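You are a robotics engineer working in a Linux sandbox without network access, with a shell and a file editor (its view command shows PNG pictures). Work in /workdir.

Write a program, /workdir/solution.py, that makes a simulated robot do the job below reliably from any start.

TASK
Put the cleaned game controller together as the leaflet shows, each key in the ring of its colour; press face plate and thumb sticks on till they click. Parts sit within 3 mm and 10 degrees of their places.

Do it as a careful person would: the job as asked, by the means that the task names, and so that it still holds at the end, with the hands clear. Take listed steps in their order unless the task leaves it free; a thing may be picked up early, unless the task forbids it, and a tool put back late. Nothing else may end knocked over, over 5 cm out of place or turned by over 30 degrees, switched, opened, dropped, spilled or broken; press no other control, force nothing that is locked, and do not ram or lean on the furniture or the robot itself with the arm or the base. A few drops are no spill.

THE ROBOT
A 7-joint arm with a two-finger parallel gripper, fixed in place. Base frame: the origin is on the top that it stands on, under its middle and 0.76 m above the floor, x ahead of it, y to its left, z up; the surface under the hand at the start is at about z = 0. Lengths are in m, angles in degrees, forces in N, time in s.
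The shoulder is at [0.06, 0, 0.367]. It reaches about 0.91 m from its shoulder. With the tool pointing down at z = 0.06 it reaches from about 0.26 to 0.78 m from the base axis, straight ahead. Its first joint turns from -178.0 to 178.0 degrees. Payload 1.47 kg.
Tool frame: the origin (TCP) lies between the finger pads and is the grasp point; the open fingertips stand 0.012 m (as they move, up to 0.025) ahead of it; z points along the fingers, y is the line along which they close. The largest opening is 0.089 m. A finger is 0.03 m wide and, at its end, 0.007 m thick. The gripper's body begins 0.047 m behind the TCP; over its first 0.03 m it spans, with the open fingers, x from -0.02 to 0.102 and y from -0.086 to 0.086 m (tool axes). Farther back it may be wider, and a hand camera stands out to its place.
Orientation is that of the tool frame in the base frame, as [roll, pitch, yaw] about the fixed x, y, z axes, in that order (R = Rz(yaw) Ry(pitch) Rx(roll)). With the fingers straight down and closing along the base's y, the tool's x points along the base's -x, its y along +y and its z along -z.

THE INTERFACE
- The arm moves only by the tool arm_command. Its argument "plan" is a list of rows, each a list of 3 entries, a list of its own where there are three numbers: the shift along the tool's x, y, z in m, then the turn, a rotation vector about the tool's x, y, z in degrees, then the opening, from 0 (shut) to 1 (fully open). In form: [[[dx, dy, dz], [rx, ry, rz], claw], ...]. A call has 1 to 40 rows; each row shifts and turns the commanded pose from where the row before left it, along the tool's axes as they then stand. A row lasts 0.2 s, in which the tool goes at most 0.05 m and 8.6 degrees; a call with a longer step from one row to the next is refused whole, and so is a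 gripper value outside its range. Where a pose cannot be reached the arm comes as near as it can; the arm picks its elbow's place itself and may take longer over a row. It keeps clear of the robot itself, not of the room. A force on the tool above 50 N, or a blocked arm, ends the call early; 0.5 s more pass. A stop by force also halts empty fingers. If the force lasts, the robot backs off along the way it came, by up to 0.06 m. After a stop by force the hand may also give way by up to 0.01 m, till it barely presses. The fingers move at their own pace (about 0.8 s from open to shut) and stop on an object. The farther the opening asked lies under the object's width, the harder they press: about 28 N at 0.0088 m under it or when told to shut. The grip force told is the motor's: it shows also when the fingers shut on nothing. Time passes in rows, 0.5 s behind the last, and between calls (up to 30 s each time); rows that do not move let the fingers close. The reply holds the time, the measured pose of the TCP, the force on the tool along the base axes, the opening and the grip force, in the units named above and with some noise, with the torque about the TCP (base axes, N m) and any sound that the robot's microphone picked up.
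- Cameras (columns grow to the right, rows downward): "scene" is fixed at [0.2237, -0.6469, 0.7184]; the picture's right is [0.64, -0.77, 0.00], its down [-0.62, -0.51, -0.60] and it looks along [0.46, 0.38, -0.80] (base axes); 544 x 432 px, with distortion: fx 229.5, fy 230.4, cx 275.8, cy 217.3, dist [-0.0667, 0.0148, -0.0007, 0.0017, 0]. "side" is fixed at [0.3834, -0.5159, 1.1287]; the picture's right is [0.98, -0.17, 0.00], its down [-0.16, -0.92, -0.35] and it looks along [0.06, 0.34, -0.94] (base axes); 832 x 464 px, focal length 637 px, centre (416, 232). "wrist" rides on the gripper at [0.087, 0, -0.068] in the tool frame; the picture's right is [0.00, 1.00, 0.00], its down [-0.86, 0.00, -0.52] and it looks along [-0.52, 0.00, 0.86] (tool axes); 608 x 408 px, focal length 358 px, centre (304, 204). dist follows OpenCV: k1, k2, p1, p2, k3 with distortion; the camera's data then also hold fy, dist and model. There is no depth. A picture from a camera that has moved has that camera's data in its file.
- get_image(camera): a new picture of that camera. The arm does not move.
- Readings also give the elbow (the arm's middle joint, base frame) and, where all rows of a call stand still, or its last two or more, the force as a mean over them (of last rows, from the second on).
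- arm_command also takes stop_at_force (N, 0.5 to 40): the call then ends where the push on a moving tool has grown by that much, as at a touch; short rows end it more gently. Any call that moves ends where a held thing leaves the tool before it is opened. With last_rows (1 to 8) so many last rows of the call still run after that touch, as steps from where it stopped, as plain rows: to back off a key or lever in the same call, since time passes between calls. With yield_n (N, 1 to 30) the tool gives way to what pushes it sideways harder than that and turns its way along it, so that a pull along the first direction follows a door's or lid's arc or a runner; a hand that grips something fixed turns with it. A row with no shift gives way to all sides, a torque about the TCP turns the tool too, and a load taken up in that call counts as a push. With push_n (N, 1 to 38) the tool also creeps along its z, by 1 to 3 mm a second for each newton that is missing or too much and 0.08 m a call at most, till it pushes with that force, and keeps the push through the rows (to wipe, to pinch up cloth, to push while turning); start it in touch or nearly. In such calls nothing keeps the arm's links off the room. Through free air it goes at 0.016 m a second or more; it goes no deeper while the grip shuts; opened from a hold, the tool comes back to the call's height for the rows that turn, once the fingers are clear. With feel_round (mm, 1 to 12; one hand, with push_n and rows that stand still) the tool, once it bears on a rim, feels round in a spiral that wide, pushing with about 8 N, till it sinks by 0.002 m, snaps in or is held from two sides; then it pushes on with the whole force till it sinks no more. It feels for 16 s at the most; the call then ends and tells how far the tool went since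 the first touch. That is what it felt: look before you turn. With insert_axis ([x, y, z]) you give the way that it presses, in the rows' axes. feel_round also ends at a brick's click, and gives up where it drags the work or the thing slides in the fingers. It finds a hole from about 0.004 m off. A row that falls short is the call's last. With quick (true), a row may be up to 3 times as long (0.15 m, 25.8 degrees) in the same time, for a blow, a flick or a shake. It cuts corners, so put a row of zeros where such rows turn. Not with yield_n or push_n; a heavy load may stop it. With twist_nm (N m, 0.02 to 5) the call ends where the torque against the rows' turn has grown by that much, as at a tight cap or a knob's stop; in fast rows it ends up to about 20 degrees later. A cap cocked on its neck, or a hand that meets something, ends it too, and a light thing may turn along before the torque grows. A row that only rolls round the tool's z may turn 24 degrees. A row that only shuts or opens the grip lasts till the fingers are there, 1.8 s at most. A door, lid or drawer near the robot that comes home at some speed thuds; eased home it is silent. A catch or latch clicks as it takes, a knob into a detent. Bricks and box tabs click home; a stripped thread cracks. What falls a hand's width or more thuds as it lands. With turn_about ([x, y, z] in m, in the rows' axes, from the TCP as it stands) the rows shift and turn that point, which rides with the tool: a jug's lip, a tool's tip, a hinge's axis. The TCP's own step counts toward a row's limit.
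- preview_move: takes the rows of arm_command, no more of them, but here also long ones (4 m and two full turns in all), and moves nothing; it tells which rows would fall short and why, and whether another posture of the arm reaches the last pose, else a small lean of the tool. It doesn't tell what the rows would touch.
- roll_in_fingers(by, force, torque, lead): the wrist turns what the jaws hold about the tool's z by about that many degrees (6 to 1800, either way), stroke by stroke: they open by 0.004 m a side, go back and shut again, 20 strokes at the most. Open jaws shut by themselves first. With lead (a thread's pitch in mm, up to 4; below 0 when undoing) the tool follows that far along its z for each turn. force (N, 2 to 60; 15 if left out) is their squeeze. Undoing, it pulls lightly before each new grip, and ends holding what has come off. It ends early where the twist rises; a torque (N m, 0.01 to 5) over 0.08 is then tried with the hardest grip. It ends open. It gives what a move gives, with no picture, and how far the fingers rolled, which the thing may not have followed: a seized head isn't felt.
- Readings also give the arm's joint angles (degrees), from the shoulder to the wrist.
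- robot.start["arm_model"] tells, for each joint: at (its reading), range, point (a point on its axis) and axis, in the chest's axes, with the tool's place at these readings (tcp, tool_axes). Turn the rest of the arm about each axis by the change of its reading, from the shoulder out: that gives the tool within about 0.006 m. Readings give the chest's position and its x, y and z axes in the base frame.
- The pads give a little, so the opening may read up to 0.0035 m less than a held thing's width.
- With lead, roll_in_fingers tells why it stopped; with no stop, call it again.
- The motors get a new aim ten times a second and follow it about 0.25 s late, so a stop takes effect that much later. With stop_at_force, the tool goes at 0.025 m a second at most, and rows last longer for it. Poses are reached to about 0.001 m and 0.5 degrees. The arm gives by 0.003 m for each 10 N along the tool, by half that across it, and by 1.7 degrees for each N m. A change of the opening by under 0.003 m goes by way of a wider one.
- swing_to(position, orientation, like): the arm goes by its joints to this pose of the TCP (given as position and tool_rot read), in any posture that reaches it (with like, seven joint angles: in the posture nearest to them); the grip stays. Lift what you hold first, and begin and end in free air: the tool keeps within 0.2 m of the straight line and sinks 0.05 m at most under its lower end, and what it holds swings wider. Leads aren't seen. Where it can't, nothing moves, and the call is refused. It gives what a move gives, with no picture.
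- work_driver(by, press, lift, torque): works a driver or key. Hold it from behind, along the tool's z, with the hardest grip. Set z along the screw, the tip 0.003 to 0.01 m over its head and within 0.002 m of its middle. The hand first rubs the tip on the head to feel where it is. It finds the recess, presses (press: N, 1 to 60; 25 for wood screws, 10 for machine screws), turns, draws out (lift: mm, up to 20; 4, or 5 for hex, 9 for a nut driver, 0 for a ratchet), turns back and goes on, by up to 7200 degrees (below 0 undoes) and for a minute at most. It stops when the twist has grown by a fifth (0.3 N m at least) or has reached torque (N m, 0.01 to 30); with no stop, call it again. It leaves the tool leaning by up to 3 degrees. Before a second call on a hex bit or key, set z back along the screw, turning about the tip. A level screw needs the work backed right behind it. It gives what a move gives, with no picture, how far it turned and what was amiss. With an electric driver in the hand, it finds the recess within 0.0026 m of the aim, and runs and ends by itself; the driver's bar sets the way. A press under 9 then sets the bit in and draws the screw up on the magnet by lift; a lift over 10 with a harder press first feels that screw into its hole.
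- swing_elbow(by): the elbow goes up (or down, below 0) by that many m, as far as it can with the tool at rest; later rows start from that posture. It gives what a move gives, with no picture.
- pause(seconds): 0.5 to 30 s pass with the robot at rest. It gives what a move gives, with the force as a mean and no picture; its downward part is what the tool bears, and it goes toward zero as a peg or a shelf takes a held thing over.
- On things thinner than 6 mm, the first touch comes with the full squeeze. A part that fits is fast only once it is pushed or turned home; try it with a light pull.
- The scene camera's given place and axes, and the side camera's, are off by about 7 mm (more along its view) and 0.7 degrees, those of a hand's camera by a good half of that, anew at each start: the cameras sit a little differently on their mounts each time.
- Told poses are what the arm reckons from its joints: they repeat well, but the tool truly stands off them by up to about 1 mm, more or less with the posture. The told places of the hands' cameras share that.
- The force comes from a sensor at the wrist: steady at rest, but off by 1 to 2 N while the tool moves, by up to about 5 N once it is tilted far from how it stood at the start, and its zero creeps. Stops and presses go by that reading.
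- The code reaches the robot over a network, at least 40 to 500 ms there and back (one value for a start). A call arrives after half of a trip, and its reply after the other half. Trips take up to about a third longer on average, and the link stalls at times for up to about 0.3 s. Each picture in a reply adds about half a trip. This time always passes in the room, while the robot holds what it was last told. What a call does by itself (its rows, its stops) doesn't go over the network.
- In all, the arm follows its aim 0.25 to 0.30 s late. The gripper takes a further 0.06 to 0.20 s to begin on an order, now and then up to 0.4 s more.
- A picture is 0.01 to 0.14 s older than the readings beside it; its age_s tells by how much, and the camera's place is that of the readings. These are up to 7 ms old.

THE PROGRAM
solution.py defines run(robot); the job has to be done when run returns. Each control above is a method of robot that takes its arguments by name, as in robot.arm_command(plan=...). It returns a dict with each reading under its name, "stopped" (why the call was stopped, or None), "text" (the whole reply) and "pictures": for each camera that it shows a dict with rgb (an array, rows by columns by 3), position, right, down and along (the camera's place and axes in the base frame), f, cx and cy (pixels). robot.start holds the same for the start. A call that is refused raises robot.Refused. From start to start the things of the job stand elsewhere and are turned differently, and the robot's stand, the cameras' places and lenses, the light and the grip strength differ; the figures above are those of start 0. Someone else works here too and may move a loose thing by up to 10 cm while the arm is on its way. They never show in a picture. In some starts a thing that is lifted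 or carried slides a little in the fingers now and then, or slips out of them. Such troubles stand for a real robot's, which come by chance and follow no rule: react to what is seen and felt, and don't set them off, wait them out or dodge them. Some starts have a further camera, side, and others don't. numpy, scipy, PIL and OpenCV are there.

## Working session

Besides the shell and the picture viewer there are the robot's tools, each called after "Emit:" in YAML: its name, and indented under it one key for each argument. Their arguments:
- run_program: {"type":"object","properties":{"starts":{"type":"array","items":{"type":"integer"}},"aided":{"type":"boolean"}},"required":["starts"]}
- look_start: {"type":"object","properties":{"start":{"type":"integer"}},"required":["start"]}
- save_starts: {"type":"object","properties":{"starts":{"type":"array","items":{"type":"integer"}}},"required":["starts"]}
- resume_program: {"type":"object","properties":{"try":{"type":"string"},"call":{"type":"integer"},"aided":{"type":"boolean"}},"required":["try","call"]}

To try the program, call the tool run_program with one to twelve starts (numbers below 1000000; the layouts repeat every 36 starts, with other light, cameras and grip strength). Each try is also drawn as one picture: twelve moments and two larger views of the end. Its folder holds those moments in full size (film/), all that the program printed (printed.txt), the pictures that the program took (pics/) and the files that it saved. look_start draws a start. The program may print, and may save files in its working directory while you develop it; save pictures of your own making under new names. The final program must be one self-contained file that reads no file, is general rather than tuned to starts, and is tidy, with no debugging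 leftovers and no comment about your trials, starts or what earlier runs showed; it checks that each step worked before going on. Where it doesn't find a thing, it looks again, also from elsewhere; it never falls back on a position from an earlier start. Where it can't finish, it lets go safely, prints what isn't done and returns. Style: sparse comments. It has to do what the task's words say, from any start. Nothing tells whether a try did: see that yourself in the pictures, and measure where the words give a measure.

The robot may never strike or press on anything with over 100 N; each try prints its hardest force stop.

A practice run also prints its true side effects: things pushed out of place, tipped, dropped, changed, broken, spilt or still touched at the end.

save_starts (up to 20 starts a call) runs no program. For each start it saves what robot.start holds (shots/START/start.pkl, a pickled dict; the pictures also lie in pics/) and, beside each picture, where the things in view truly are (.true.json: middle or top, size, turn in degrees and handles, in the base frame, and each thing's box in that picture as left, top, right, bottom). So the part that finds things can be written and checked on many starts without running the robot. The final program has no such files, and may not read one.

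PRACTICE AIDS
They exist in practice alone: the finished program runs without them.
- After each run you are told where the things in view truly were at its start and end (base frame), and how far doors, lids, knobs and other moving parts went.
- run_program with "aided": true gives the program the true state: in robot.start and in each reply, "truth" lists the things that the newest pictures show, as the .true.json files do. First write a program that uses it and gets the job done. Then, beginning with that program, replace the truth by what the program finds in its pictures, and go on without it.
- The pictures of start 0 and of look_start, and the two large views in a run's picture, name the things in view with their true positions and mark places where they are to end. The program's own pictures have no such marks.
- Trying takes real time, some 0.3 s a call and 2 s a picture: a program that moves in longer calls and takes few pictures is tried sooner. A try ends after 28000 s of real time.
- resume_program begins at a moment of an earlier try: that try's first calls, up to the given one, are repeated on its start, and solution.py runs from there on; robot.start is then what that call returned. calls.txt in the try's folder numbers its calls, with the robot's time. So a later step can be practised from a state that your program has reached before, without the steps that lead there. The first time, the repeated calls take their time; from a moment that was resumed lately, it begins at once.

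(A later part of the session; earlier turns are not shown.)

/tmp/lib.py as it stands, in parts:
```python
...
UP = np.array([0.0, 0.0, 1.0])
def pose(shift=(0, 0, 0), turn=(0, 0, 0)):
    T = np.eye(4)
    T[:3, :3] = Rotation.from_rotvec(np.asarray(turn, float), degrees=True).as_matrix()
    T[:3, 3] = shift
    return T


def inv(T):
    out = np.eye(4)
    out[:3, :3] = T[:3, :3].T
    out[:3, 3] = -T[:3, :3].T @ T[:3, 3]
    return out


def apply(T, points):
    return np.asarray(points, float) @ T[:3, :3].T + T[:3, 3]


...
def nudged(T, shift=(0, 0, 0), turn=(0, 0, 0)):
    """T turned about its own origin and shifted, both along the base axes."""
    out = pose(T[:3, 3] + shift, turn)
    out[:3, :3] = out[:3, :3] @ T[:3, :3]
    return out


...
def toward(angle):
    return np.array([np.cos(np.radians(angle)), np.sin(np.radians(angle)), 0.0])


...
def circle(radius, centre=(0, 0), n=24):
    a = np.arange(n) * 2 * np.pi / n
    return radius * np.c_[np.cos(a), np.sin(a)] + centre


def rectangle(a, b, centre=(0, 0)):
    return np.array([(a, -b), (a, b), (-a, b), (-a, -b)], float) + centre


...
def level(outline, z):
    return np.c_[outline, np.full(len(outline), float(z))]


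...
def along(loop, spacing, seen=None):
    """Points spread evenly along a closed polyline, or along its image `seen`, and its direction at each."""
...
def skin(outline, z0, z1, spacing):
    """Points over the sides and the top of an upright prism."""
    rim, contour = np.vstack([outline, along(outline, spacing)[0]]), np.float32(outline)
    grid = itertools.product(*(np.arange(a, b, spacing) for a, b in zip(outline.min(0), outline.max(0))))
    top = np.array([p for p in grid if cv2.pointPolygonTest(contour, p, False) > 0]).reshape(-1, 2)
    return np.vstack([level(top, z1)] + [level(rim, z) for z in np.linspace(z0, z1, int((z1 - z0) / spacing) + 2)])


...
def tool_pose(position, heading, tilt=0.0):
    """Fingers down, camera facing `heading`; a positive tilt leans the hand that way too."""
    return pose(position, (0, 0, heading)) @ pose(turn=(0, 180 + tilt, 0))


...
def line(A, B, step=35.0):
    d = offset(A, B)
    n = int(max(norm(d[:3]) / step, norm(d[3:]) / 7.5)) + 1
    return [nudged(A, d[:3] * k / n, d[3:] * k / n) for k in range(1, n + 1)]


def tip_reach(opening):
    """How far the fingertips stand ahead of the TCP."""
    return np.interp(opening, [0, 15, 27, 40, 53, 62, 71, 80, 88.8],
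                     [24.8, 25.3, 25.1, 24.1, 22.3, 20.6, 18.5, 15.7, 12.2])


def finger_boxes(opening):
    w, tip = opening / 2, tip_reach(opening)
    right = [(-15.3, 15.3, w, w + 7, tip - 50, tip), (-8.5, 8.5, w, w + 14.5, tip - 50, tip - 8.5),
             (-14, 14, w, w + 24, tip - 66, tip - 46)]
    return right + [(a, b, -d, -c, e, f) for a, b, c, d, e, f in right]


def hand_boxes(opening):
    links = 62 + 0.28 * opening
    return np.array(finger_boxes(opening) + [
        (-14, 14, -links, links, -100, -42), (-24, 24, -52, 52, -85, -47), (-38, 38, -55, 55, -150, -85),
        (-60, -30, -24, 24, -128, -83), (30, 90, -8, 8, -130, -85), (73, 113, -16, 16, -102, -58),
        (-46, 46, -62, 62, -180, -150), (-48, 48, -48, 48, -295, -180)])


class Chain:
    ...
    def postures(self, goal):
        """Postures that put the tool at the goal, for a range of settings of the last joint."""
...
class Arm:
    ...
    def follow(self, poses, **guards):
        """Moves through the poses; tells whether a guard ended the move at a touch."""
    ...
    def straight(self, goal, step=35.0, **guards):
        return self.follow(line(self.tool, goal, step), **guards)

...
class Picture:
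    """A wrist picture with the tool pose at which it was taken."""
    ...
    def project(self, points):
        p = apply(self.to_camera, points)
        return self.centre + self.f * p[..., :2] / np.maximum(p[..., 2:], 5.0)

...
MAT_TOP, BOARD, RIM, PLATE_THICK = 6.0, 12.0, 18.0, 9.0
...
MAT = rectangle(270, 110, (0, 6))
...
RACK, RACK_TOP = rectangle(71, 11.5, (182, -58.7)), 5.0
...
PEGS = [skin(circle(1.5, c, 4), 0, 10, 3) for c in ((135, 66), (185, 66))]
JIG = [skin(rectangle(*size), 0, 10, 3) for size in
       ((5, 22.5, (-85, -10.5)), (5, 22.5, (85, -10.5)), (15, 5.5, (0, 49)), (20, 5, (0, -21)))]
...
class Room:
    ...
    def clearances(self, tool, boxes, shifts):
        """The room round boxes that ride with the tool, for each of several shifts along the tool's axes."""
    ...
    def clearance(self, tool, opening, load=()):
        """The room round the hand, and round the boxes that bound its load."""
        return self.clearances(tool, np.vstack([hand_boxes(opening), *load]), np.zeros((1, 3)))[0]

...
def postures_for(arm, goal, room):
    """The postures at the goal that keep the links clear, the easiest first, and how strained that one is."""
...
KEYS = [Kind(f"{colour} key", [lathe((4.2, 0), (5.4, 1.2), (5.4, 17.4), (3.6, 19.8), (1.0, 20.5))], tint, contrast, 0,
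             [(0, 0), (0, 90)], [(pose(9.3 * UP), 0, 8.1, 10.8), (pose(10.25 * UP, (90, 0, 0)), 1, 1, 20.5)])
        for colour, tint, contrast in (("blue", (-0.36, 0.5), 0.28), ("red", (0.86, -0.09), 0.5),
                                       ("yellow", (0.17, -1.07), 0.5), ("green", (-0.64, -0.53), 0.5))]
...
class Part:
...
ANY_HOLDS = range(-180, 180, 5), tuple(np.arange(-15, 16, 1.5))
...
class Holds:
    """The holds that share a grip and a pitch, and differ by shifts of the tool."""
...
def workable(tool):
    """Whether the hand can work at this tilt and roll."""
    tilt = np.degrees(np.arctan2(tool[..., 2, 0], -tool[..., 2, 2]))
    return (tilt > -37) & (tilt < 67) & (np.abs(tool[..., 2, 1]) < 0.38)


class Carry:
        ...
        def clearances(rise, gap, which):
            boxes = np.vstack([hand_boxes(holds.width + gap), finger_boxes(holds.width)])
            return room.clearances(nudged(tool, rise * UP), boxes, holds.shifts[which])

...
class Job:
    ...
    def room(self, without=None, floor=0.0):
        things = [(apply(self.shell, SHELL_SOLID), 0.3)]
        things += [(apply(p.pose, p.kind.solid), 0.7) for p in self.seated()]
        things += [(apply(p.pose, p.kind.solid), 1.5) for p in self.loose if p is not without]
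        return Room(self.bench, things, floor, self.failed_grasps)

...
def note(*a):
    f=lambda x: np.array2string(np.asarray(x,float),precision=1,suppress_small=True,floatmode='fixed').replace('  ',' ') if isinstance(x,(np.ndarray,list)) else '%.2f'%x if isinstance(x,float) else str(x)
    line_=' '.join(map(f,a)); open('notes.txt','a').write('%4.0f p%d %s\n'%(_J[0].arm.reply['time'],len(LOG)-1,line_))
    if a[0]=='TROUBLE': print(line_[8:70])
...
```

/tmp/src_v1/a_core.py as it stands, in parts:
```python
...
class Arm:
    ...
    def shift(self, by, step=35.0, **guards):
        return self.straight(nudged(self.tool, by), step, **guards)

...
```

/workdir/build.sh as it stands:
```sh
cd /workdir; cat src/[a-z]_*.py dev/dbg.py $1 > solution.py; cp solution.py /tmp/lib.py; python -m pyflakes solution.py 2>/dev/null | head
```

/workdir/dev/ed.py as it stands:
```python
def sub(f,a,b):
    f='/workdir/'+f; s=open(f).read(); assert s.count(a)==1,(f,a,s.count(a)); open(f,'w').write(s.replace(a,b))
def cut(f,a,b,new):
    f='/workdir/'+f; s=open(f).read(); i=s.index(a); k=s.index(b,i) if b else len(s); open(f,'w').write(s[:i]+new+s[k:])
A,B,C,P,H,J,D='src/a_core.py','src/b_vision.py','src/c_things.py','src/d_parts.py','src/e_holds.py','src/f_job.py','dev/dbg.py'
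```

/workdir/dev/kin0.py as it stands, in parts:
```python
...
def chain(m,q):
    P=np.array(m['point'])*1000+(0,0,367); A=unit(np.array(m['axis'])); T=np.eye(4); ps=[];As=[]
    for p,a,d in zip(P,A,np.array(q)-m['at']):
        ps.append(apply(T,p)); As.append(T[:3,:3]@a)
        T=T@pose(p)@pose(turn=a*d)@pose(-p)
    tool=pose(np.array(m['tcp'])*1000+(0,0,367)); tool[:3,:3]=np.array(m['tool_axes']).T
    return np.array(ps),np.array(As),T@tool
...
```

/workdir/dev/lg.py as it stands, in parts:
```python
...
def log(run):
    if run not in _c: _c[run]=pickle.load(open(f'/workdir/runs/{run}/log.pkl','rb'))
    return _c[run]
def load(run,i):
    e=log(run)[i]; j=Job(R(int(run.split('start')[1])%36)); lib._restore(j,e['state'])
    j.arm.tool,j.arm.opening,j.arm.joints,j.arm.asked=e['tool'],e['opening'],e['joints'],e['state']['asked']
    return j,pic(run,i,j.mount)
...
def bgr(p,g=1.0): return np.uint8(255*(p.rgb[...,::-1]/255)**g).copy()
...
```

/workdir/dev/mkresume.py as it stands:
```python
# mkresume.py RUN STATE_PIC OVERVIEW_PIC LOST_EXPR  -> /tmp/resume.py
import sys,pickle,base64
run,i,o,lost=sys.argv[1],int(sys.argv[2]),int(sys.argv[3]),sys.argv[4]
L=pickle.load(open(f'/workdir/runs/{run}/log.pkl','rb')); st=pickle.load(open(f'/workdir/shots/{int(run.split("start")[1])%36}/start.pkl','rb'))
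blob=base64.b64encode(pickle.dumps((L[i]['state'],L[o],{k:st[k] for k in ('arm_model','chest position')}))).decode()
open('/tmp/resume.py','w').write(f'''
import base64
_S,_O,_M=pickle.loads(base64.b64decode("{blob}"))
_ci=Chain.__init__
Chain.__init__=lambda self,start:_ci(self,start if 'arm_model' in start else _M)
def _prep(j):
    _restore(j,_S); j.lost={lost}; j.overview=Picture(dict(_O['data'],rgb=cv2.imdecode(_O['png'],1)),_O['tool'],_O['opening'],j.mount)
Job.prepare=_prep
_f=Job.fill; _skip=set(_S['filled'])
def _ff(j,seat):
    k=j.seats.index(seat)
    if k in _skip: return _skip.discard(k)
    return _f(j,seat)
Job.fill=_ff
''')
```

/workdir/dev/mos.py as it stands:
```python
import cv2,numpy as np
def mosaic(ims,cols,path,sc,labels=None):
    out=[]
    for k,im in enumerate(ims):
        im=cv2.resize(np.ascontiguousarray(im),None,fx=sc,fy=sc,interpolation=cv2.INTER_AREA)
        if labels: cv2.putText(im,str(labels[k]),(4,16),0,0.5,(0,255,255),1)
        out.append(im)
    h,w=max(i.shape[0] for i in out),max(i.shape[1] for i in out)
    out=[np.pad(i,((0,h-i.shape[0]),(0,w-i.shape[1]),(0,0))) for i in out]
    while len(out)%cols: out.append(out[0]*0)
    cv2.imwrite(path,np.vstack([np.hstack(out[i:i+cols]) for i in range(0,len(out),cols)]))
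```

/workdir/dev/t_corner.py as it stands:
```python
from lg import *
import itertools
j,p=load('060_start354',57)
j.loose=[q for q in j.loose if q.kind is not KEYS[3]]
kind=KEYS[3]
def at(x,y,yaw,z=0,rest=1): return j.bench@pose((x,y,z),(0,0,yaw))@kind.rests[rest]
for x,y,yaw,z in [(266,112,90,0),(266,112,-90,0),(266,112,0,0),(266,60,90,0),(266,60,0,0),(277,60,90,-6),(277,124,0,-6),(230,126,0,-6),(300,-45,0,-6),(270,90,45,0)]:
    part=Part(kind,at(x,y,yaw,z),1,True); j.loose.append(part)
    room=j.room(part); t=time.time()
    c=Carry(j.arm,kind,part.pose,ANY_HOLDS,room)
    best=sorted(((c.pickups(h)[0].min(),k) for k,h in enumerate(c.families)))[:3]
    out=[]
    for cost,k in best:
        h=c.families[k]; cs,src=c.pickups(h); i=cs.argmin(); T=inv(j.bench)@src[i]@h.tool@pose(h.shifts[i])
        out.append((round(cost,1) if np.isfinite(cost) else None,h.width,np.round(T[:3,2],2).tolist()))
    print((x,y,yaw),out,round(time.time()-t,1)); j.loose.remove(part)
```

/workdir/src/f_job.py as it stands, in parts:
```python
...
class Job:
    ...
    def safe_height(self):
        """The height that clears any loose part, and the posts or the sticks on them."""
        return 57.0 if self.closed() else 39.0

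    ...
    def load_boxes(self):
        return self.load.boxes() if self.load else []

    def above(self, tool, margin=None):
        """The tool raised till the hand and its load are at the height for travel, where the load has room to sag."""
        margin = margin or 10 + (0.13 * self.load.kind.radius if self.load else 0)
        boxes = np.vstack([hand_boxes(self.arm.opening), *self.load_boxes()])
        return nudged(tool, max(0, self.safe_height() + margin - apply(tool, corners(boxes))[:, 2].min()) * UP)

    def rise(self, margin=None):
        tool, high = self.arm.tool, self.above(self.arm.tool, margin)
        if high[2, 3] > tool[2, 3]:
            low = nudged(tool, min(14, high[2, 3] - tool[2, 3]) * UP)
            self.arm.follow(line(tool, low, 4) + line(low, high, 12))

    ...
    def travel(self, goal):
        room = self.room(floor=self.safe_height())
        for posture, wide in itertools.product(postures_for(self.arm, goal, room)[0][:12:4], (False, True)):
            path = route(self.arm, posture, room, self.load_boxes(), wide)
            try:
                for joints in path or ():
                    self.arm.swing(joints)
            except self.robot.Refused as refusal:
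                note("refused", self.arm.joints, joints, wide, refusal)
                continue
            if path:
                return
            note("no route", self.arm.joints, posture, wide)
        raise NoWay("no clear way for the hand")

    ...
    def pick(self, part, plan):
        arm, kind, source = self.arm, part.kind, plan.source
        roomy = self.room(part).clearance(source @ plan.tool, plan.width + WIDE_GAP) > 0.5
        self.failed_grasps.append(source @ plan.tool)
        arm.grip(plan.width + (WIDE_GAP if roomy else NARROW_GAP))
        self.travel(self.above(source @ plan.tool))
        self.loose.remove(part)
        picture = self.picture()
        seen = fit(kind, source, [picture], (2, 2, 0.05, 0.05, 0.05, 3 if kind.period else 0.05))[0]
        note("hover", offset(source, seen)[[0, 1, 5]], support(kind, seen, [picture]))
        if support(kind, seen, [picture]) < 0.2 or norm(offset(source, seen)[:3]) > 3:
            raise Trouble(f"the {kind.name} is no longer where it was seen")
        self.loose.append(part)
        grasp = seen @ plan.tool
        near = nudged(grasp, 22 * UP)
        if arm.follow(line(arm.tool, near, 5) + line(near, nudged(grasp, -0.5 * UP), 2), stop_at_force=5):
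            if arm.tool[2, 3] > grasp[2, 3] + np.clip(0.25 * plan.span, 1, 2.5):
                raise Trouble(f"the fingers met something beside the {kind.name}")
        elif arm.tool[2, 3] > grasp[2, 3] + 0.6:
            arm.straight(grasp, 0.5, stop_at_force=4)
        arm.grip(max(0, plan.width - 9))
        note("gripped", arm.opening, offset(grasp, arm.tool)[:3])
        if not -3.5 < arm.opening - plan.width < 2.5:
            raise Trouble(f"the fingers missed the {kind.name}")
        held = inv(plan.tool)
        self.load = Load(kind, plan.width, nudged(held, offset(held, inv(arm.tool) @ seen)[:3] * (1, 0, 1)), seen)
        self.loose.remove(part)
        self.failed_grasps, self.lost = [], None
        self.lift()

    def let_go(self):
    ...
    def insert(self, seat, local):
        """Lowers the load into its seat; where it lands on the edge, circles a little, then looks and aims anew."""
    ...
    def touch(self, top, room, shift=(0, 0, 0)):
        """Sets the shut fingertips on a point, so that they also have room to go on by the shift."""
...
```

View /tmp/m.png

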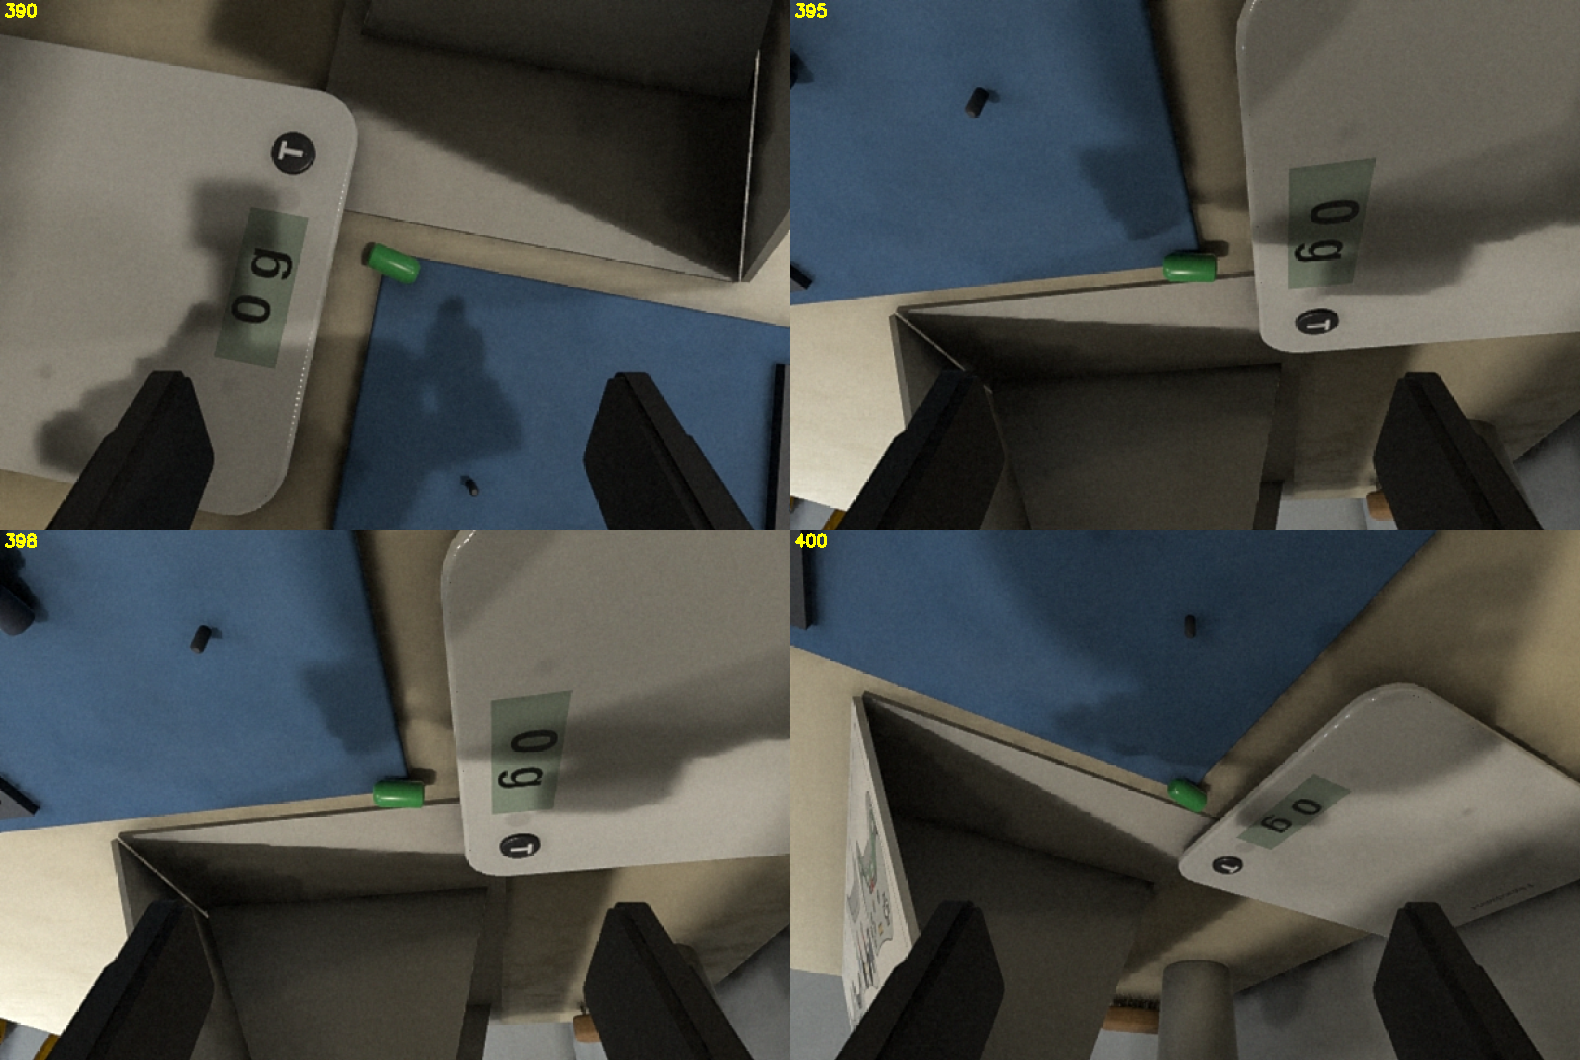

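```bash
cd /workdir/dev && cat > t_corner2.py <<'E'
from lg import *
j,p=load('060_start354',57)
j.loose=[q for q in j.loose if q.kind is not KEYS[3]]
kind=KEYS[3]
def at(x,y,yaw,z=0,rest=1): return j.bench@pose((x,y,z),(0,0,yaw))@kind.rests[rest]
print([(q.kind.name,np.round(apply(inv(j.bench),q.centre)).tolist()) for q in j.loose])
for x,y,yaw,z in [(266,112,90,0),(266,60,90,0)]:
    part=Part(kind,at(x,y,yaw,z),1,True); room=j.room(part)
    for pitch in (0,5,10):
        h=Holds(kind,1,pitch,ANY_HOLDS[1]); print('pitch',pitch,len(h.spans),h.shifts.min(0) if len(h.spans) else None,h.shifts.max(0) if len(h.spans) else None)
        if not len(h.spans): continue
        for T in part.pose@kind.likes:
            tool=T@h.tool
            if not workable(tool): continue
            boxes=np.vstack([hand_boxes(h.width+5),finger_boxes(h.width)])
            c=room.clearances(nudged(tool,-UP),boxes,h.shifts); k=c.argmax()
            B=inv(j.bench)@tool
            print('  z',np.round(B[:3,2],2),'x',np.round(B[:3,0],2),'clear',round(c[k],1),h.shifts[k],'strain',round(postures_for(j.arm,tool,room)[1],1),len(j.arm.chain.postures(tool)))
E
python t_corner2.py
```

```text
[('face plate', [-234.0, 53.0, 6.0]), ('thumb stick', [204.0, -163.0, 6.0]), ('thumb stick', [215.0, -4.0, 12.0])]
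pitch 0 209 [-13.5   0.    2. ] [13.5  0.  12. ]
  z [ 0.5 -0.  -0.9] x [-0.9  0.  -0.5] clear -5.9 [-0.  0.  2.] strain 8.9 16
  z [ 0.3 -0.  -1. ] x [-1.   0.  -0.3] clear -6.8 [13.5 -0.   2. ] strain 2.7 14
  z [ 0. -0. -1.] x [-1.  0. -0.] clear -22.5 [13.5 -0.   2. ] strain inf 12
  z [-0.3  0.  -1. ] x [-1.   0.   0.3] clear -49.5 [-7.5  0.  12. ] strain inf 0
  z [-0.5  0.  -0.9] x [-0.9  0.   0.5] clear -42.3 [-6.  0. 12.] strain inf 0
  z [-0.7 -0.  -0.7] x [-0.7  0.   0.7] clear -29.2 [-13.5   0.   12. ] strain inf 0
  z [-0.9  0.  -0.5] x [-0.5 -0.   0.9] clear -14.2 [-12.   0.   2.] strain inf 0
pitch 5 209 [-13.5   0.    2. ] [13.5  0.  12. ]
  z [ 0.4 -0.  -0.9] x [-0.9  0.  -0.4] clear -5.7 [-4.5  0.   2. ] strain 7.9 16
  z [ 0.2 -0.  -1. ] x [-1.   0.  -0.2] clear -12.9 [13.5 -0.   2. ] strain 23.3 14
  z [-0.1  0.  -1. ] x [-1.   0.   0.1] clear -44.8 [13.5 -0.   2. ] strain inf 11
  z [-0.3  0.  -0.9] x [-0.9  0.   0.3] clear -49.4 [-7.5  0.   4. ] strain inf 0
  z [-0.6  0.  -0.8] x [-0.8  0.   0.6] clear -37.3 [-13.5   0.   12. ] strain inf 0
  z [-0.8  0.  -0.6] x [-0.6 -0.   0.8] clear -25.5 [-0.  0.  8.] strain inf 0
  z [-0.9  0.  -0.4] x [-0.4 -0.   0.9] clear -11.3 [ 4.5 -0.   2. ] strain inf 0
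pitch 10 209 [-13.5   0.    2. ] [13.5  0.  12. ]
  z [ 0.6 -0.  -0.8] x [-0.8  0.  -0.6] clear -5.7 [-7.5  0.   2. ] strain 19.2 19
  z [ 0.3 -0.  -0.9] x [-0.9  0.  -0.3] clear -5.7 [ 1.5 -0.   2. ] strain 3.5 15
  z [ 0.1  0.  -1. ] x [-1.   0.  -0.1] clear -13.4 [ 4.5 -0.   2. ] strain inf 13
  z [-0.2  0.  -1. ] x [-1.   0.   0.2] clear -50.2 [ 7.5 -0.   2. ] strain inf 0
  z [-0.4  0.  -0.9] x [-0.9  0.   0.4] clear -47.9 [ 1.5 -0.   9. ] strain inf 0
  z [-0.6 -0.  -0.8] x [-0.8  0.   0.6] clear -36.7 [ 1.5 -0.   6. ] strain inf 0
  z [-0.8  0.  -0.6] x [-0.6 -0.   0.8] clear -18.6 [-12.   0.  10.] strain inf 0
pitch 0 209 [-13.5   0.    2. ] [13.5  0.  12. ]
  z [ 0.5 -0.  -0.9] x [-0.9  0.  -0.5] clear -4.2 [-3.  0.  2.] strain 10.1 18
  z [ 0.3 -0.  -1. ] x [-1.   0.  -0.3] clear -5.0 [13.5 -0.   2. ] strain 2.7 14
  z [ 0. -0. -1.] x [-1.  0. -0.] clear -19.7 [10.5 -0.   2. ] strain inf 12
  z [-0.3  0.  -1. ] x [-1.   0.   0.3] clear -34.9 [-6.  0.  4.] strain inf 0
  z [-0.5  0.  -0.9] x [-0.9  0.   0.5] clear -35.7 [13.5 -0.   9. ] strain inf 0
  z [-0.7 -0.  -0.7] x [-0.7  0.   0.7] clear -43.6 [13.5 -0.   2. ] strain inf 0
  z [-0.9  0.  -0.5] x [-0.5 -0.   0.9] clear -40.5 [-13.5   0.    5. ] strain inf 0
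pitch 5 209 [-13.5   0.    2. ] [13.5  0.  12. ]
  z [ 0.4 -0.  -0.9] x [-0.9  0.  -0.4] clear -3.2 [-1.5  0.   2. ] strain 7.3 15
  z [ 0.2 -0.  -1. ] x [-1.   0.  -0.2] clear -12.9 [13.5 -0.   2. ] strain 3.4 12
  z [-0.1  0.  -1. ] x [-1.   0.   0.1] clear -24.5 [13.5 -0.  10. ] strain inf 11
  z [-0.3  0.  -0.9] x [-0.9  0.   0.3] clear -34.9 [ 7.5 -0.   4. ] strain inf 0
  z [-0.6  0.  -0.8] x [-0.8  0.   0.6] clear -35.7 [13.5 -0.   4. ] strain inf 0
  z [-0.8  0.  -0.6] x [-0.6 -0.   0.8] clear -48.7 [13.5 -0.   2. ] strain inf 0
  z [-0.9  0.  -0.4] x [-0.4 -0.   0.9] clear -32.7 [-12.   0.   7.] strain inf 0
pitch 10 209 [-13.5   0.    2. ] [13.5  0.  12. ]
  z [ 0.6 -0.  -0.8] x [-0.8  0.  -0.6] clear -4.4 [-3.  0.  2.] strain 26.0 22
  z [ 0.3 -0.  -0.9] x [-0.9  0.  -0.3] clear -4.4 [ 4.5 -0.   2. ] strain 4.5 14
  z [ 0.1  0.  -1. ] x [-1.   0.  -0.1] clear -14.6 [ 7.5 -0.  12. ] strain 18.6 12
  z [-0.2  0.  -1. ] x [-1.   0.   0.2] clear -34.8 [13.5 -0.  10. ] strain inf 10
  z [-0.4  0.  -0.9] x [-0.9  0.   0.4] clear -35.2 [ 4.5 -0.   9. ] strain inf 0
  z [-0.6 -0.  -0.8] x [-0.8  0.   0.6] clear -38.1 [13.5 -0.   4. ] strain inf 0
  z [-0.8  0.  -0.6] x [-0.6 -0.   0.8] clear -48.4 [-7.5  0.  12. ] strain inf 0
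```

```bash
cd /workdir/dev && cat > t_leaf.py <<'E'
from lg import *
import json
j,_=load('060_start354',57)
def P(n):
    d=json.load(open(f'/workdir/runs/059_start354/pics/{n}_wrist.json')); rgb=cv2.imread(f'/workdir/runs/059_start354/pics/{n}_wrist.png')[...,::-1]
    cam=pose(np.array(d['position'])*1000); cam[:3,:3]=Rotation.from_matrix(np.array([d['right'],d['down'],d['along']]).T).as_matrix()
    return d,rgb,cam
# told camera -> calibrated camera
e=log('060_start354')[57]; d=e['data']; told=pose(np.array(d['position'])*1000); told[:3,:3]=Rotation.from_matrix(np.array([d['right'],d['down'],d['along']]).T).as_matrix()
fix=inv(told)@e['tool']@j.mount
ims=[]
for n in (390,395,400,355):
    d,rgb,cam=P(n); p=Picture(dict(d,rgb=rgb),cam@fix@inv(j.mount),88.8,j.mount)
    im=cv2.resize(bgr(p,0.6),None,fx=1.5,fy=1.5,interpolation=cv2.INTER_CUBIC)
    def mark(pts,col):
        for q in p.project(apply(j.bench,np.array(pts,float))): cv2.circle(im,tuple(np.int32(q*1.5+0.25)),1,col,-1)
    mark([(285,y,-6) for y in range(-35,161,5)],(0,0,255)); mark([(285,y,-2) for y in range(-35,161,5)],(255,0,255))
    mark([(285,-35+0.57*z,z-6) for z in range(0,265,5)],(0,255,255))
    mark([(x,160,-3) for x in range(285,400,5)],(255,255,0)); mark([(325,y,-3) for y in range(-35,161,5)],(0,255,0))
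    mark(level(along(MAT,5)[0],0),(255,128,0)); mark(level(along(rectangle(85,110,(245,245)),5)[0],13),(0,128,255))
    ims.append(im)
mosaic(ims,2,'/tmp/m.png',1)
E
python t_leaf.py
```

```text
(no output)
```

View /tmp/m.png

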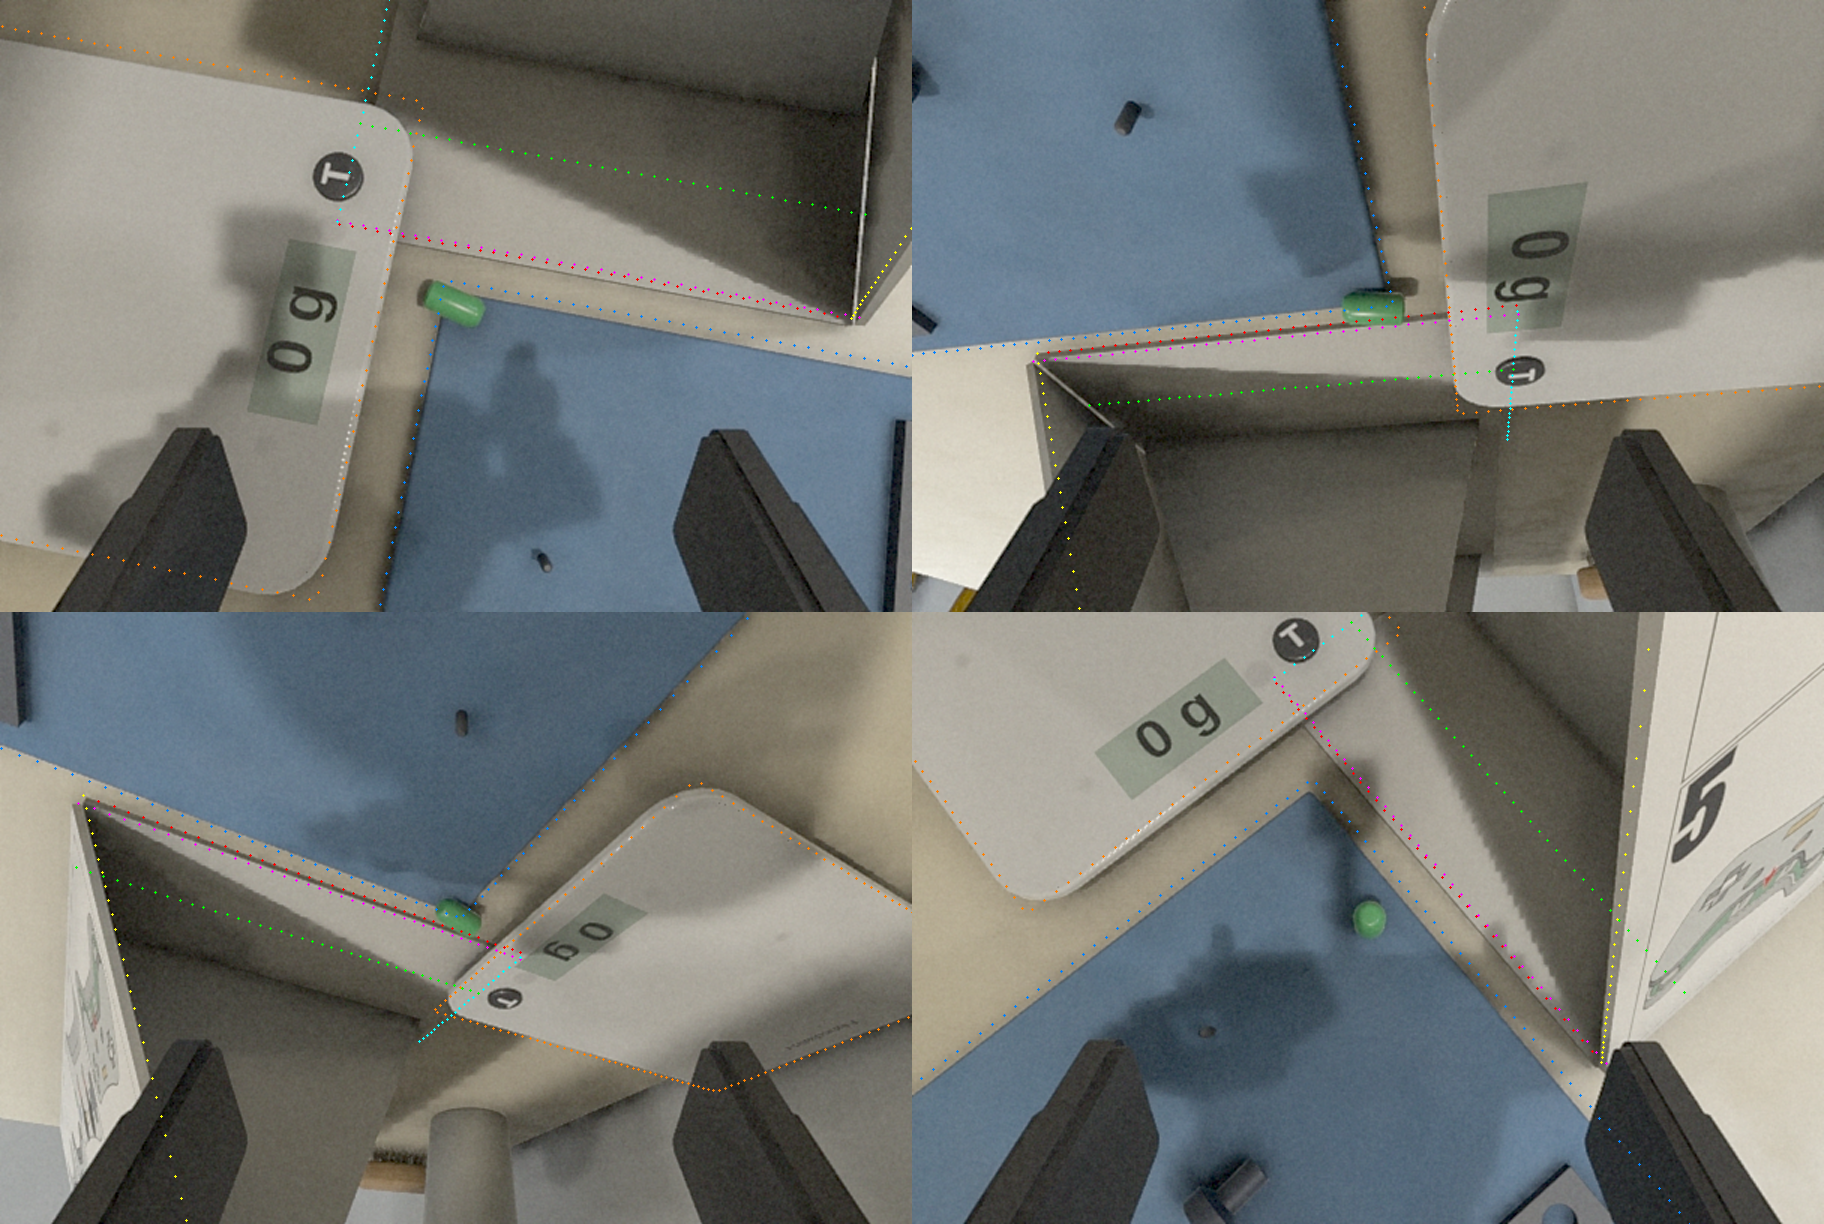

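```bash
cd /workdir && cp -r src /tmp/src_v6 && grep -n "def lift" -A 14 src/f_job.py && grep -n "def pick" -A 14 src/f_job.py && grep -n "def touch" -A 42 src/f_job.py && grep -n "FIXTURES =" -B4 -A5 src/c_things.py
```

```text
112:    def lift(self):
113-        """Raises the load, by way of a step aside if something overhangs it."""
114-        room, high, boxes = self.room(floor=self.safe_height()), self.above(self.arm.tool), self.load.boxes()
115-
116-        def gap(shift):
117-            return min(7, room.clearance(nudged(high, shift), self.arm.opening, boxes))
118-
119-        if gap(0) < 2:
120-            shifts = [way * toward(angle) for way in (0, 15, 30, 45, 60) for angle in range(0, 360, 45)]
121-            self.rise(margin=4)
122-            self.arm.straight(nudged(self.arm.tool, max(shifts, key=gap)), 5, stop_at_force=4)
123-        self.rise()
124-
125-    def travel(self, goal):
126-        room = self.room(floor=self.safe_height())
350:    def pick(self, part, plan):
351-        arm, kind, source = self.arm, part.kind, plan.source
352-        roomy = self.room(part).clearance(source @ plan.tool, plan.width + WIDE_GAP) > 0.5
353-        self.failed_grasps.append(source @ plan.tool)
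354-        arm.grip(plan.width + (WIDE_GAP if roomy else NARROW_GAP))
355-        self.travel(self.above(source @ plan.tool))
356-        self.loose.remove(part)
357-        picture = self.picture()
358-        seen = fit(kind, source, [picture], (2, 2, 0.05, 0.05, 0.05, 3 if kind.period else 0.05))[0]
359-        note("hover", offset(source, seen)[[0, 1, 5]], support(kind, seen, [picture]))
360-        if support(kind, seen, [picture]) < 0.2 or norm(offset(source, seen)[:3]) > 3:
361-            raise Trouble(f"the {kind.name} is no longer where it was seen")
362-        self.loose.append(part)
363-        grasp = seen @ plan.tool
364-        near = nudged(grasp, 22 * UP)
484:    def touch(self, top, room, shift=(0, 0, 0)):
485-        """Sets the shut fingertips on a point, so that they also have room to go on by the shift."""
486-        poses = [tool_pose(top, heading) @ pose((aside, 0, -tip_reach(0) - 2))
487-                 for heading in range(0, 360, 15) for aside in (0, 8, -8)]
488-        gaps = [min(room.clearance(T, 0), room.clearance(nudged(T, shift), 0), 3) for T in poses]
489-        options = [(norm((T[:3, 3] - top)[:2]) - 20 * gap, T) for gap, T in zip(gaps, poses) if gap > 0]
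490-        tool = self.easiest(sorted(options, key=lambda option: option[0]), room)
491-        self.arm.grip(0)
492-        if self.arm.opening > 3:
493-            raise Trouble("something is between the fingers")
494-        self.travel(self.above(nudged(tool, 12 * UP)))
495-        self.arm.straight(nudged(tool, -5 * UP), 1.5, stop_at_force=4)
496-
497-    def press(self, seat, forces):
498-        """Presses on the seat's part with shut fingers."""
499-        spot = (0, 25) if seat.kind is PLATE else seat.spot
500-        self.touch(apply(self.shell, (*spot, seat.home + 2 * seat.kind.half)), self.room())
501-        self.press_home(forces)
502-        self.rise()
503-
504-    def drag(self, part):
505-        """Slides a part that no hold fits, under the shut fingertips, to the freest place near it."""
506-        room, body = self.room(part), apply(part.pose, part.kind.solid)
507-        top = body[body[:, 2] > body[:, 2].max() - 1].mean(0)
508-        obstacles = cKDTree(room.points.T[room.points[2] > body[:, 2].min() + 2])
509-
510-        def crowding(shift):
511-            gaps = [obstacles.query(body + k * shift)[0] for k in (0.25, 0.5, 0.75, 1)]
512-            return np.mean(1 / (gaps[-1] + 2)) + np.mean(np.array(gaps) < 1.3)
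513-
514-        shifts = sorted((way * toward(angle) for way in (9, 16, 24) for angle in range(0, 360, 15)), key=crowding)
515-        for shift in shifts[:20]:
516-            with contextlib.suppress(NoWay):
517-                self.touch(top, room, shift)
518-                note("drag", apply(inv(self.bench), top), shift @ self.bench[:3, :3], crowding(shift), crowding(0 * shift))
519-                self.arm.push(3, line(self.arm.tool, nudged(self.arm.tool, shift), 1.5))
520-                return self.rise()
521-
522-    def recover(self):
523-        """Gets the hand up and empty; a load goes to a free place, or else back where it was taken."""
524-        load = self.load
525-        if not load or self.arm.opening < load.width - 4:
526-            self.load, self.lost = None, load.kind if load else self.lost
47-RACK_HOLES = np.array([(x, -58.7) for x in (125, 163, 201, 239)])
48-PEGS = [skin(circle(1.5, c, 4), 0, 10, 3) for c in ((135, 66), (185, 66))]
49-JIG = [skin(rectangle(*size), 0, 10, 3) for size in
50-       ((5, 22.5, (-85, -10.5)), (5, 22.5, (85, -10.5)), (15, 5.5, (0, 49)), (20, 5, (0, -21)))]
51:FIXTURES = np.vstack(PEGS + JIG + [skin(RACK, 0, RACK_TOP, 3), level(along(MAT, 3)[0], 0)])
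52-FURNISHINGS = [points - MAT_TOP * UP for points in (
53-    np.vstack([[(x, -35 + 0.57 * z, z) for x in np.arange(285, 700, 12) for z in np.linspace(0, 265, 28)],  # leaflet
54-               [(285, y, z) for z in np.linspace(0, 265, 28) for y in np.arange(-35 + 0.57 * z, 160, 10)]]),
55-    skin(circle(62, (-25, 237)), 0, 147, 12), skin(circle(14, (-80, 228), 8), 120, 147, 12),  # jug, spout
56-    skin(np.array([(30, 239), (83, 249), (80, 264), (27, 254.0)]), 20, 140, 10),  # handle
```

```bash
cd /workdir && cat > /tmp/e.py <<'E'
import sys; sys.path.insert(0,'/workdir/dev')
from ed import *
sub(C,'''FIXTURES = np.vstack(PEGS + JIG + [skin(RACK, 0, RACK_TOP, 3), level(along(MAT, 3)[0], 0)])
FURNISHINGS = [points - MAT_TOP * UP for points in (
    np.vstack([[(x, -35 + 0.57 * z, z) for x in np.arange(285, 700, 12) for z in np.linspace(0, 265, 28)],  # leaflet
               [(285, y, z) for z in np.linspace(0, 265, 28) for y in np.arange(-35 + 0.57 * z, 160, 10)]]),
''','''FIXTURES = np.vstack(PEGS + JIG + [skin(RACK, 0, RACK_TOP, 3), level(along(MAT, 3)[0], 0),
                                   skin(rectangle(16, 97, (299, 62)), -4, -2, 4)])  # the leaflet's foot
LEAFLET = [(x, -35 + 0.57 * z, z) for x in np.arange(285, 700, 12) for z in np.linspace(0, 265, 28)]
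LEAFLET_SIDE = [(285, y, z) for z in np.linspace(0, 265, 28)  # open, but only the fingertips may reach in
                for y in np.arange(-35 + 0.57 * z, 160 if z > 45 else 15, 10)]
FURNISHINGS = [points - MAT_TOP * UP for points in (
    np.array(LEAFLET + LEAFLET_SIDE),
''')
cut(J,'    def lift(self):','        for posture, wide in','''    def sidestep(self, high):
        """The shift that takes a raised pose out from under whatever overhangs it."""
        room, boxes = self.room(floor=self.safe_height()), self.load_boxes()

        def gap(shift):
            return min(7, room.clearance(nudged(high, shift), self.arm.opening, boxes))

        shifts = [way * toward(angle) for way in (0, 15, 30, 45, 60) for angle in range(0, 360, 45)]
        return max(shifts, key=gap) if gap(0) < 2 else shifts[0]

    def lift(self):
        """Raises the hand for travel, by way of a step aside if need be."""
        step = self.sidestep(self.above(self.arm.tool))
        if step.any():
            note("sidestep", step @ self.bench[:3, :3])
            self.rise(margin=4)
            self.arm.straight(nudged(self.arm.tool, step), 5, stop_at_force=4)
        self.rise()

    def hover(self, tool):
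        high = self.above(tool)
        self.travel(nudged(high, self.sidestep(high)))

    def travel(self, goal):
        self.lift()
        room = self.room(floor=self.safe_height())
''')
sub(J,'        self.travel(self.above(source @ plan.tool))\n','        self.hover(source @ plan.tool)\n')
cut(J,'    def touch(','        gaps = [min(room','''    def touch(self, top, room, shift=(0, 0, 0), tilts=()):
        """Sets the shut fingertips, or their lower edge, on a point, so that they have room to go on by the shift."""
        stances = [(0, 0), (0, 8), (0, -8)] + [(tilt, -13 * np.sign(tilt)) for tilt in tilts]
        poses = [tool_pose(top, heading, tilt) @ pose((aside, 0, -tip_reach(0) - 2))
                 for heading in range(0, 360, 15) for tilt, aside in stances]
''')
sub(J,'''        self.travel(self.above(nudged(tool, 12 * UP)))
        self.arm.straight(nudged(tool, -5 * UP), 1.5, stop_at_force=4)
''','''        near = nudged(tool, 12 * UP)
        self.hover(near)
        self.arm.follow(line(self.arm.tool, near, 4) + line(near, nudged(tool, -5 * UP), 1.5), stop_at_force=4)
''')
sub(J,'self.touch(top, room, shift)\n','self.touch(top, room, shift, (-20, 20, -30, 30))\n')
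E
python /tmp/e.py; grep -n "def rise" -A6 src/f_job.py; grep -n "self.lift()\|self.rise(" src/f_job.py; sh build.sh; cd dev; python t_corner.py
```

```text
106:    def rise(self, margin=None):
107-        tool, high = self.arm.tool, self.above(self.arm.tool, margin)
108-        if high[2, 3] > tool[2, 3]:
109-            low = nudged(tool, min(14, high[2, 3] - tool[2, 3]) * UP)
110-            self.arm.follow(line(tool, low, 4) + line(low, high, 12))
111-
112-    def sidestep(self, high):
127:            self.rise(margin=4)
129:        self.rise()
136:        self.lift()
389:        self.lift()
394:        self.rise()
478:            self.rise()
515:        self.rise()
533:                return self.rise()
541:        self.rise()
(266, 112, 90) [(None, 10.8, [0.0, 0.57, -0.82]), (None, 10.8, [0.0, 0.5, -0.87]), (None, 10.8, [0.0, 0.42, -0.91])] 10.9
(266, 112, -90) [(None, 10.8, [0.0, -0.57, -0.82]), (None, 10.8, [0.0, -0.5, -0.87]), (None, 10.8, [0.0, -0.42, -0.91])] 9.8
(266, 112, 0) [(None, 10.8, [0.57, 0.0, -0.82]), (None, 10.8, [0.5, 0.0, -0.87]), (None, 10.8, [0.42, 0.0, -0.91])] 10.5
(266, 60, 90) [(np.float64(37.4), 20.5, [0.57, -0.0, -0.82]), (np.float64(37.4), 20.5, [0.57, -0.0, -0.82]), (np.float64(37.9), 20.5, [0.57, -0.0, -0.82])] 10.0
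(266, 60, 0) [(np.float64(36.6), 10.8, [0.87, -0.0, -0.5]), (np.float64(38.2), 10.8, [0.91, -0.0, -0.42]), (np.float64(39.6), 10.8, [0.82, -0.0, -0.57])] 9.5
(277, 60, 90) [(np.float64(194.2), 20.5, [0.57, -0.0, -0.82]), (np.float64(194.3), 20.5, [0.57, -0.0, -0.82]), (np.float64(194.4), 20.5, [0.57, -0.0, -0.82])] 12.2
(277, 124, 0) [(None, 10.8, [0.57, 0.0, -0.82]), (None, 10.8, [0.5, 0.0, -0.87]), (None, 10.8, [0.42, 0.0, -0.91])] 14.7
(230, 126, 0) [(None, 10.8, [0.57, 0.0, -0.82]), (None, 10.8, [0.5, 0.0, -0.87]), (None, 10.8, [0.42, 0.0, -0.91])] 10.5
(300, -45, 0) [(np.float64(54.2), 20.5, [-0.0, 0.87, -0.5]), (np.float64(54.2), 20.5, [-0.0, 0.87, -0.5]), (np.float64(54.5), 20.5, [-0.0, 0.87, -0.5])] 8.7
(270, 90, 45) [(np.float64(178.8), 10.8, [0.64, 0.64, -0.42]), (None, 10.8, [0.41, 0.41, -0.82]), (None, 10.8, [0.35, 0.35, -0.87])] 11.4
```

```bash
cd /workdir && cat > /tmp/e.py <<'E'
import sys; sys.path.insert(0,'/workdir/dev')
from ed import *
sub(J,'        if high[2, 3] > tool[2, 3]:\n','        if high[2, 3] > tool[2, 3] + 1.5:\n')
sub(J,'''        self.failed_grasps, self.lost = [], None
        self.lift()
''','''        self.failed_grasps, self.lost = [], None
''')
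E
python /tmp/e.py; python dev/mkresume.py 060_start354 57 56 None && sh build.sh /tmp/resume.py; grep -n "^339\|^34[0-6]" runs/059_start354/calls.txt
```

```text
339:339 771.2 s get_image
340:340 787.1 s swing_to
341:341 788.8 s swing_to
342:342 790.6 s swing_to
343:343 792.2 s swing_to
344:344 793.9 s swing_to
345:345 794.1 s get_image
346:346 796.5 s swing_to
```

Emit:
resume_program:
  try: "059_start354"
  call: 339

```text
start 354: the program ran to its end; ended at 1419 s after 238 calls; force stops 0; side effects: none; picture: runs/066_start354/film.png
truly, at the start (base frame, m): rumble motor middle [0.37, -0.176, 0.007], turned -14.0 degrees; rumble motor middle [0.632, -0.226, 0.013], turned 127.0 degrees; orange battery middle [0.579, -0.291, 0.013], turned 131.0 degrees; yellow push key middle [0.641, -0.153, 0.016], turned 50.0 degrees; red push key middle [0.463, -0.24, 0.01], turned -76.0 degrees; green push key middle [0.677, -0.184, 0.016], turned 52.0 degrees; blue push key middle [0.658, -0.135, 0.016], turned 130.0 degrees; cross key middle [0.629, -0.333, 0.01], turned 33.0 degrees; face plate middle [0.327, 0.157, 0.011], turned 131.0 degrees; thumb stick middle [0.605, -0.201, 0.018], turned -21.0 degrees; thumb stick middle [0.485, -0.307, 0.012], turned -100.0 degrees; controller shell middle [0.455, -0.047, 0.022], turned -45.0 degrees; blue work mat middle [0.46, -0.042, 0.008], turned -45.0 degrees
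truly, at the end (base frame, m): 
truly, parts that move: kitchen scale tare button slides from 0 (shut) to 2 (open) mm: -0 at the start, -0 to -0 on the way, -0 at the end; right bench drawer slides from 0 (shut) to 310 (open) mm: 0 at the start, 0 to 0 on the way, 0 at the end
the held thing left the tool; the commanded pose is now the me
the yellow key is not in its place
the fingers cannot get at the yellow key on the shell
the fingers cannot get at the yellow key on the shell
the fingers cannot get at the yellow key on the shell
the fingers cannot get at the yellow key on the shell
the fingers cannot get at the yellow key on the shell
the fingers cannot get at the yellow key on the shell
the fingers cannot get at the yellow key on the shell
Stopped: the fingers cannot get at the yellow key on the shell. Not in place: yellow key, face plate, thumb stick, thumb stick.
filled 7 clicks 0 cpu 279
```

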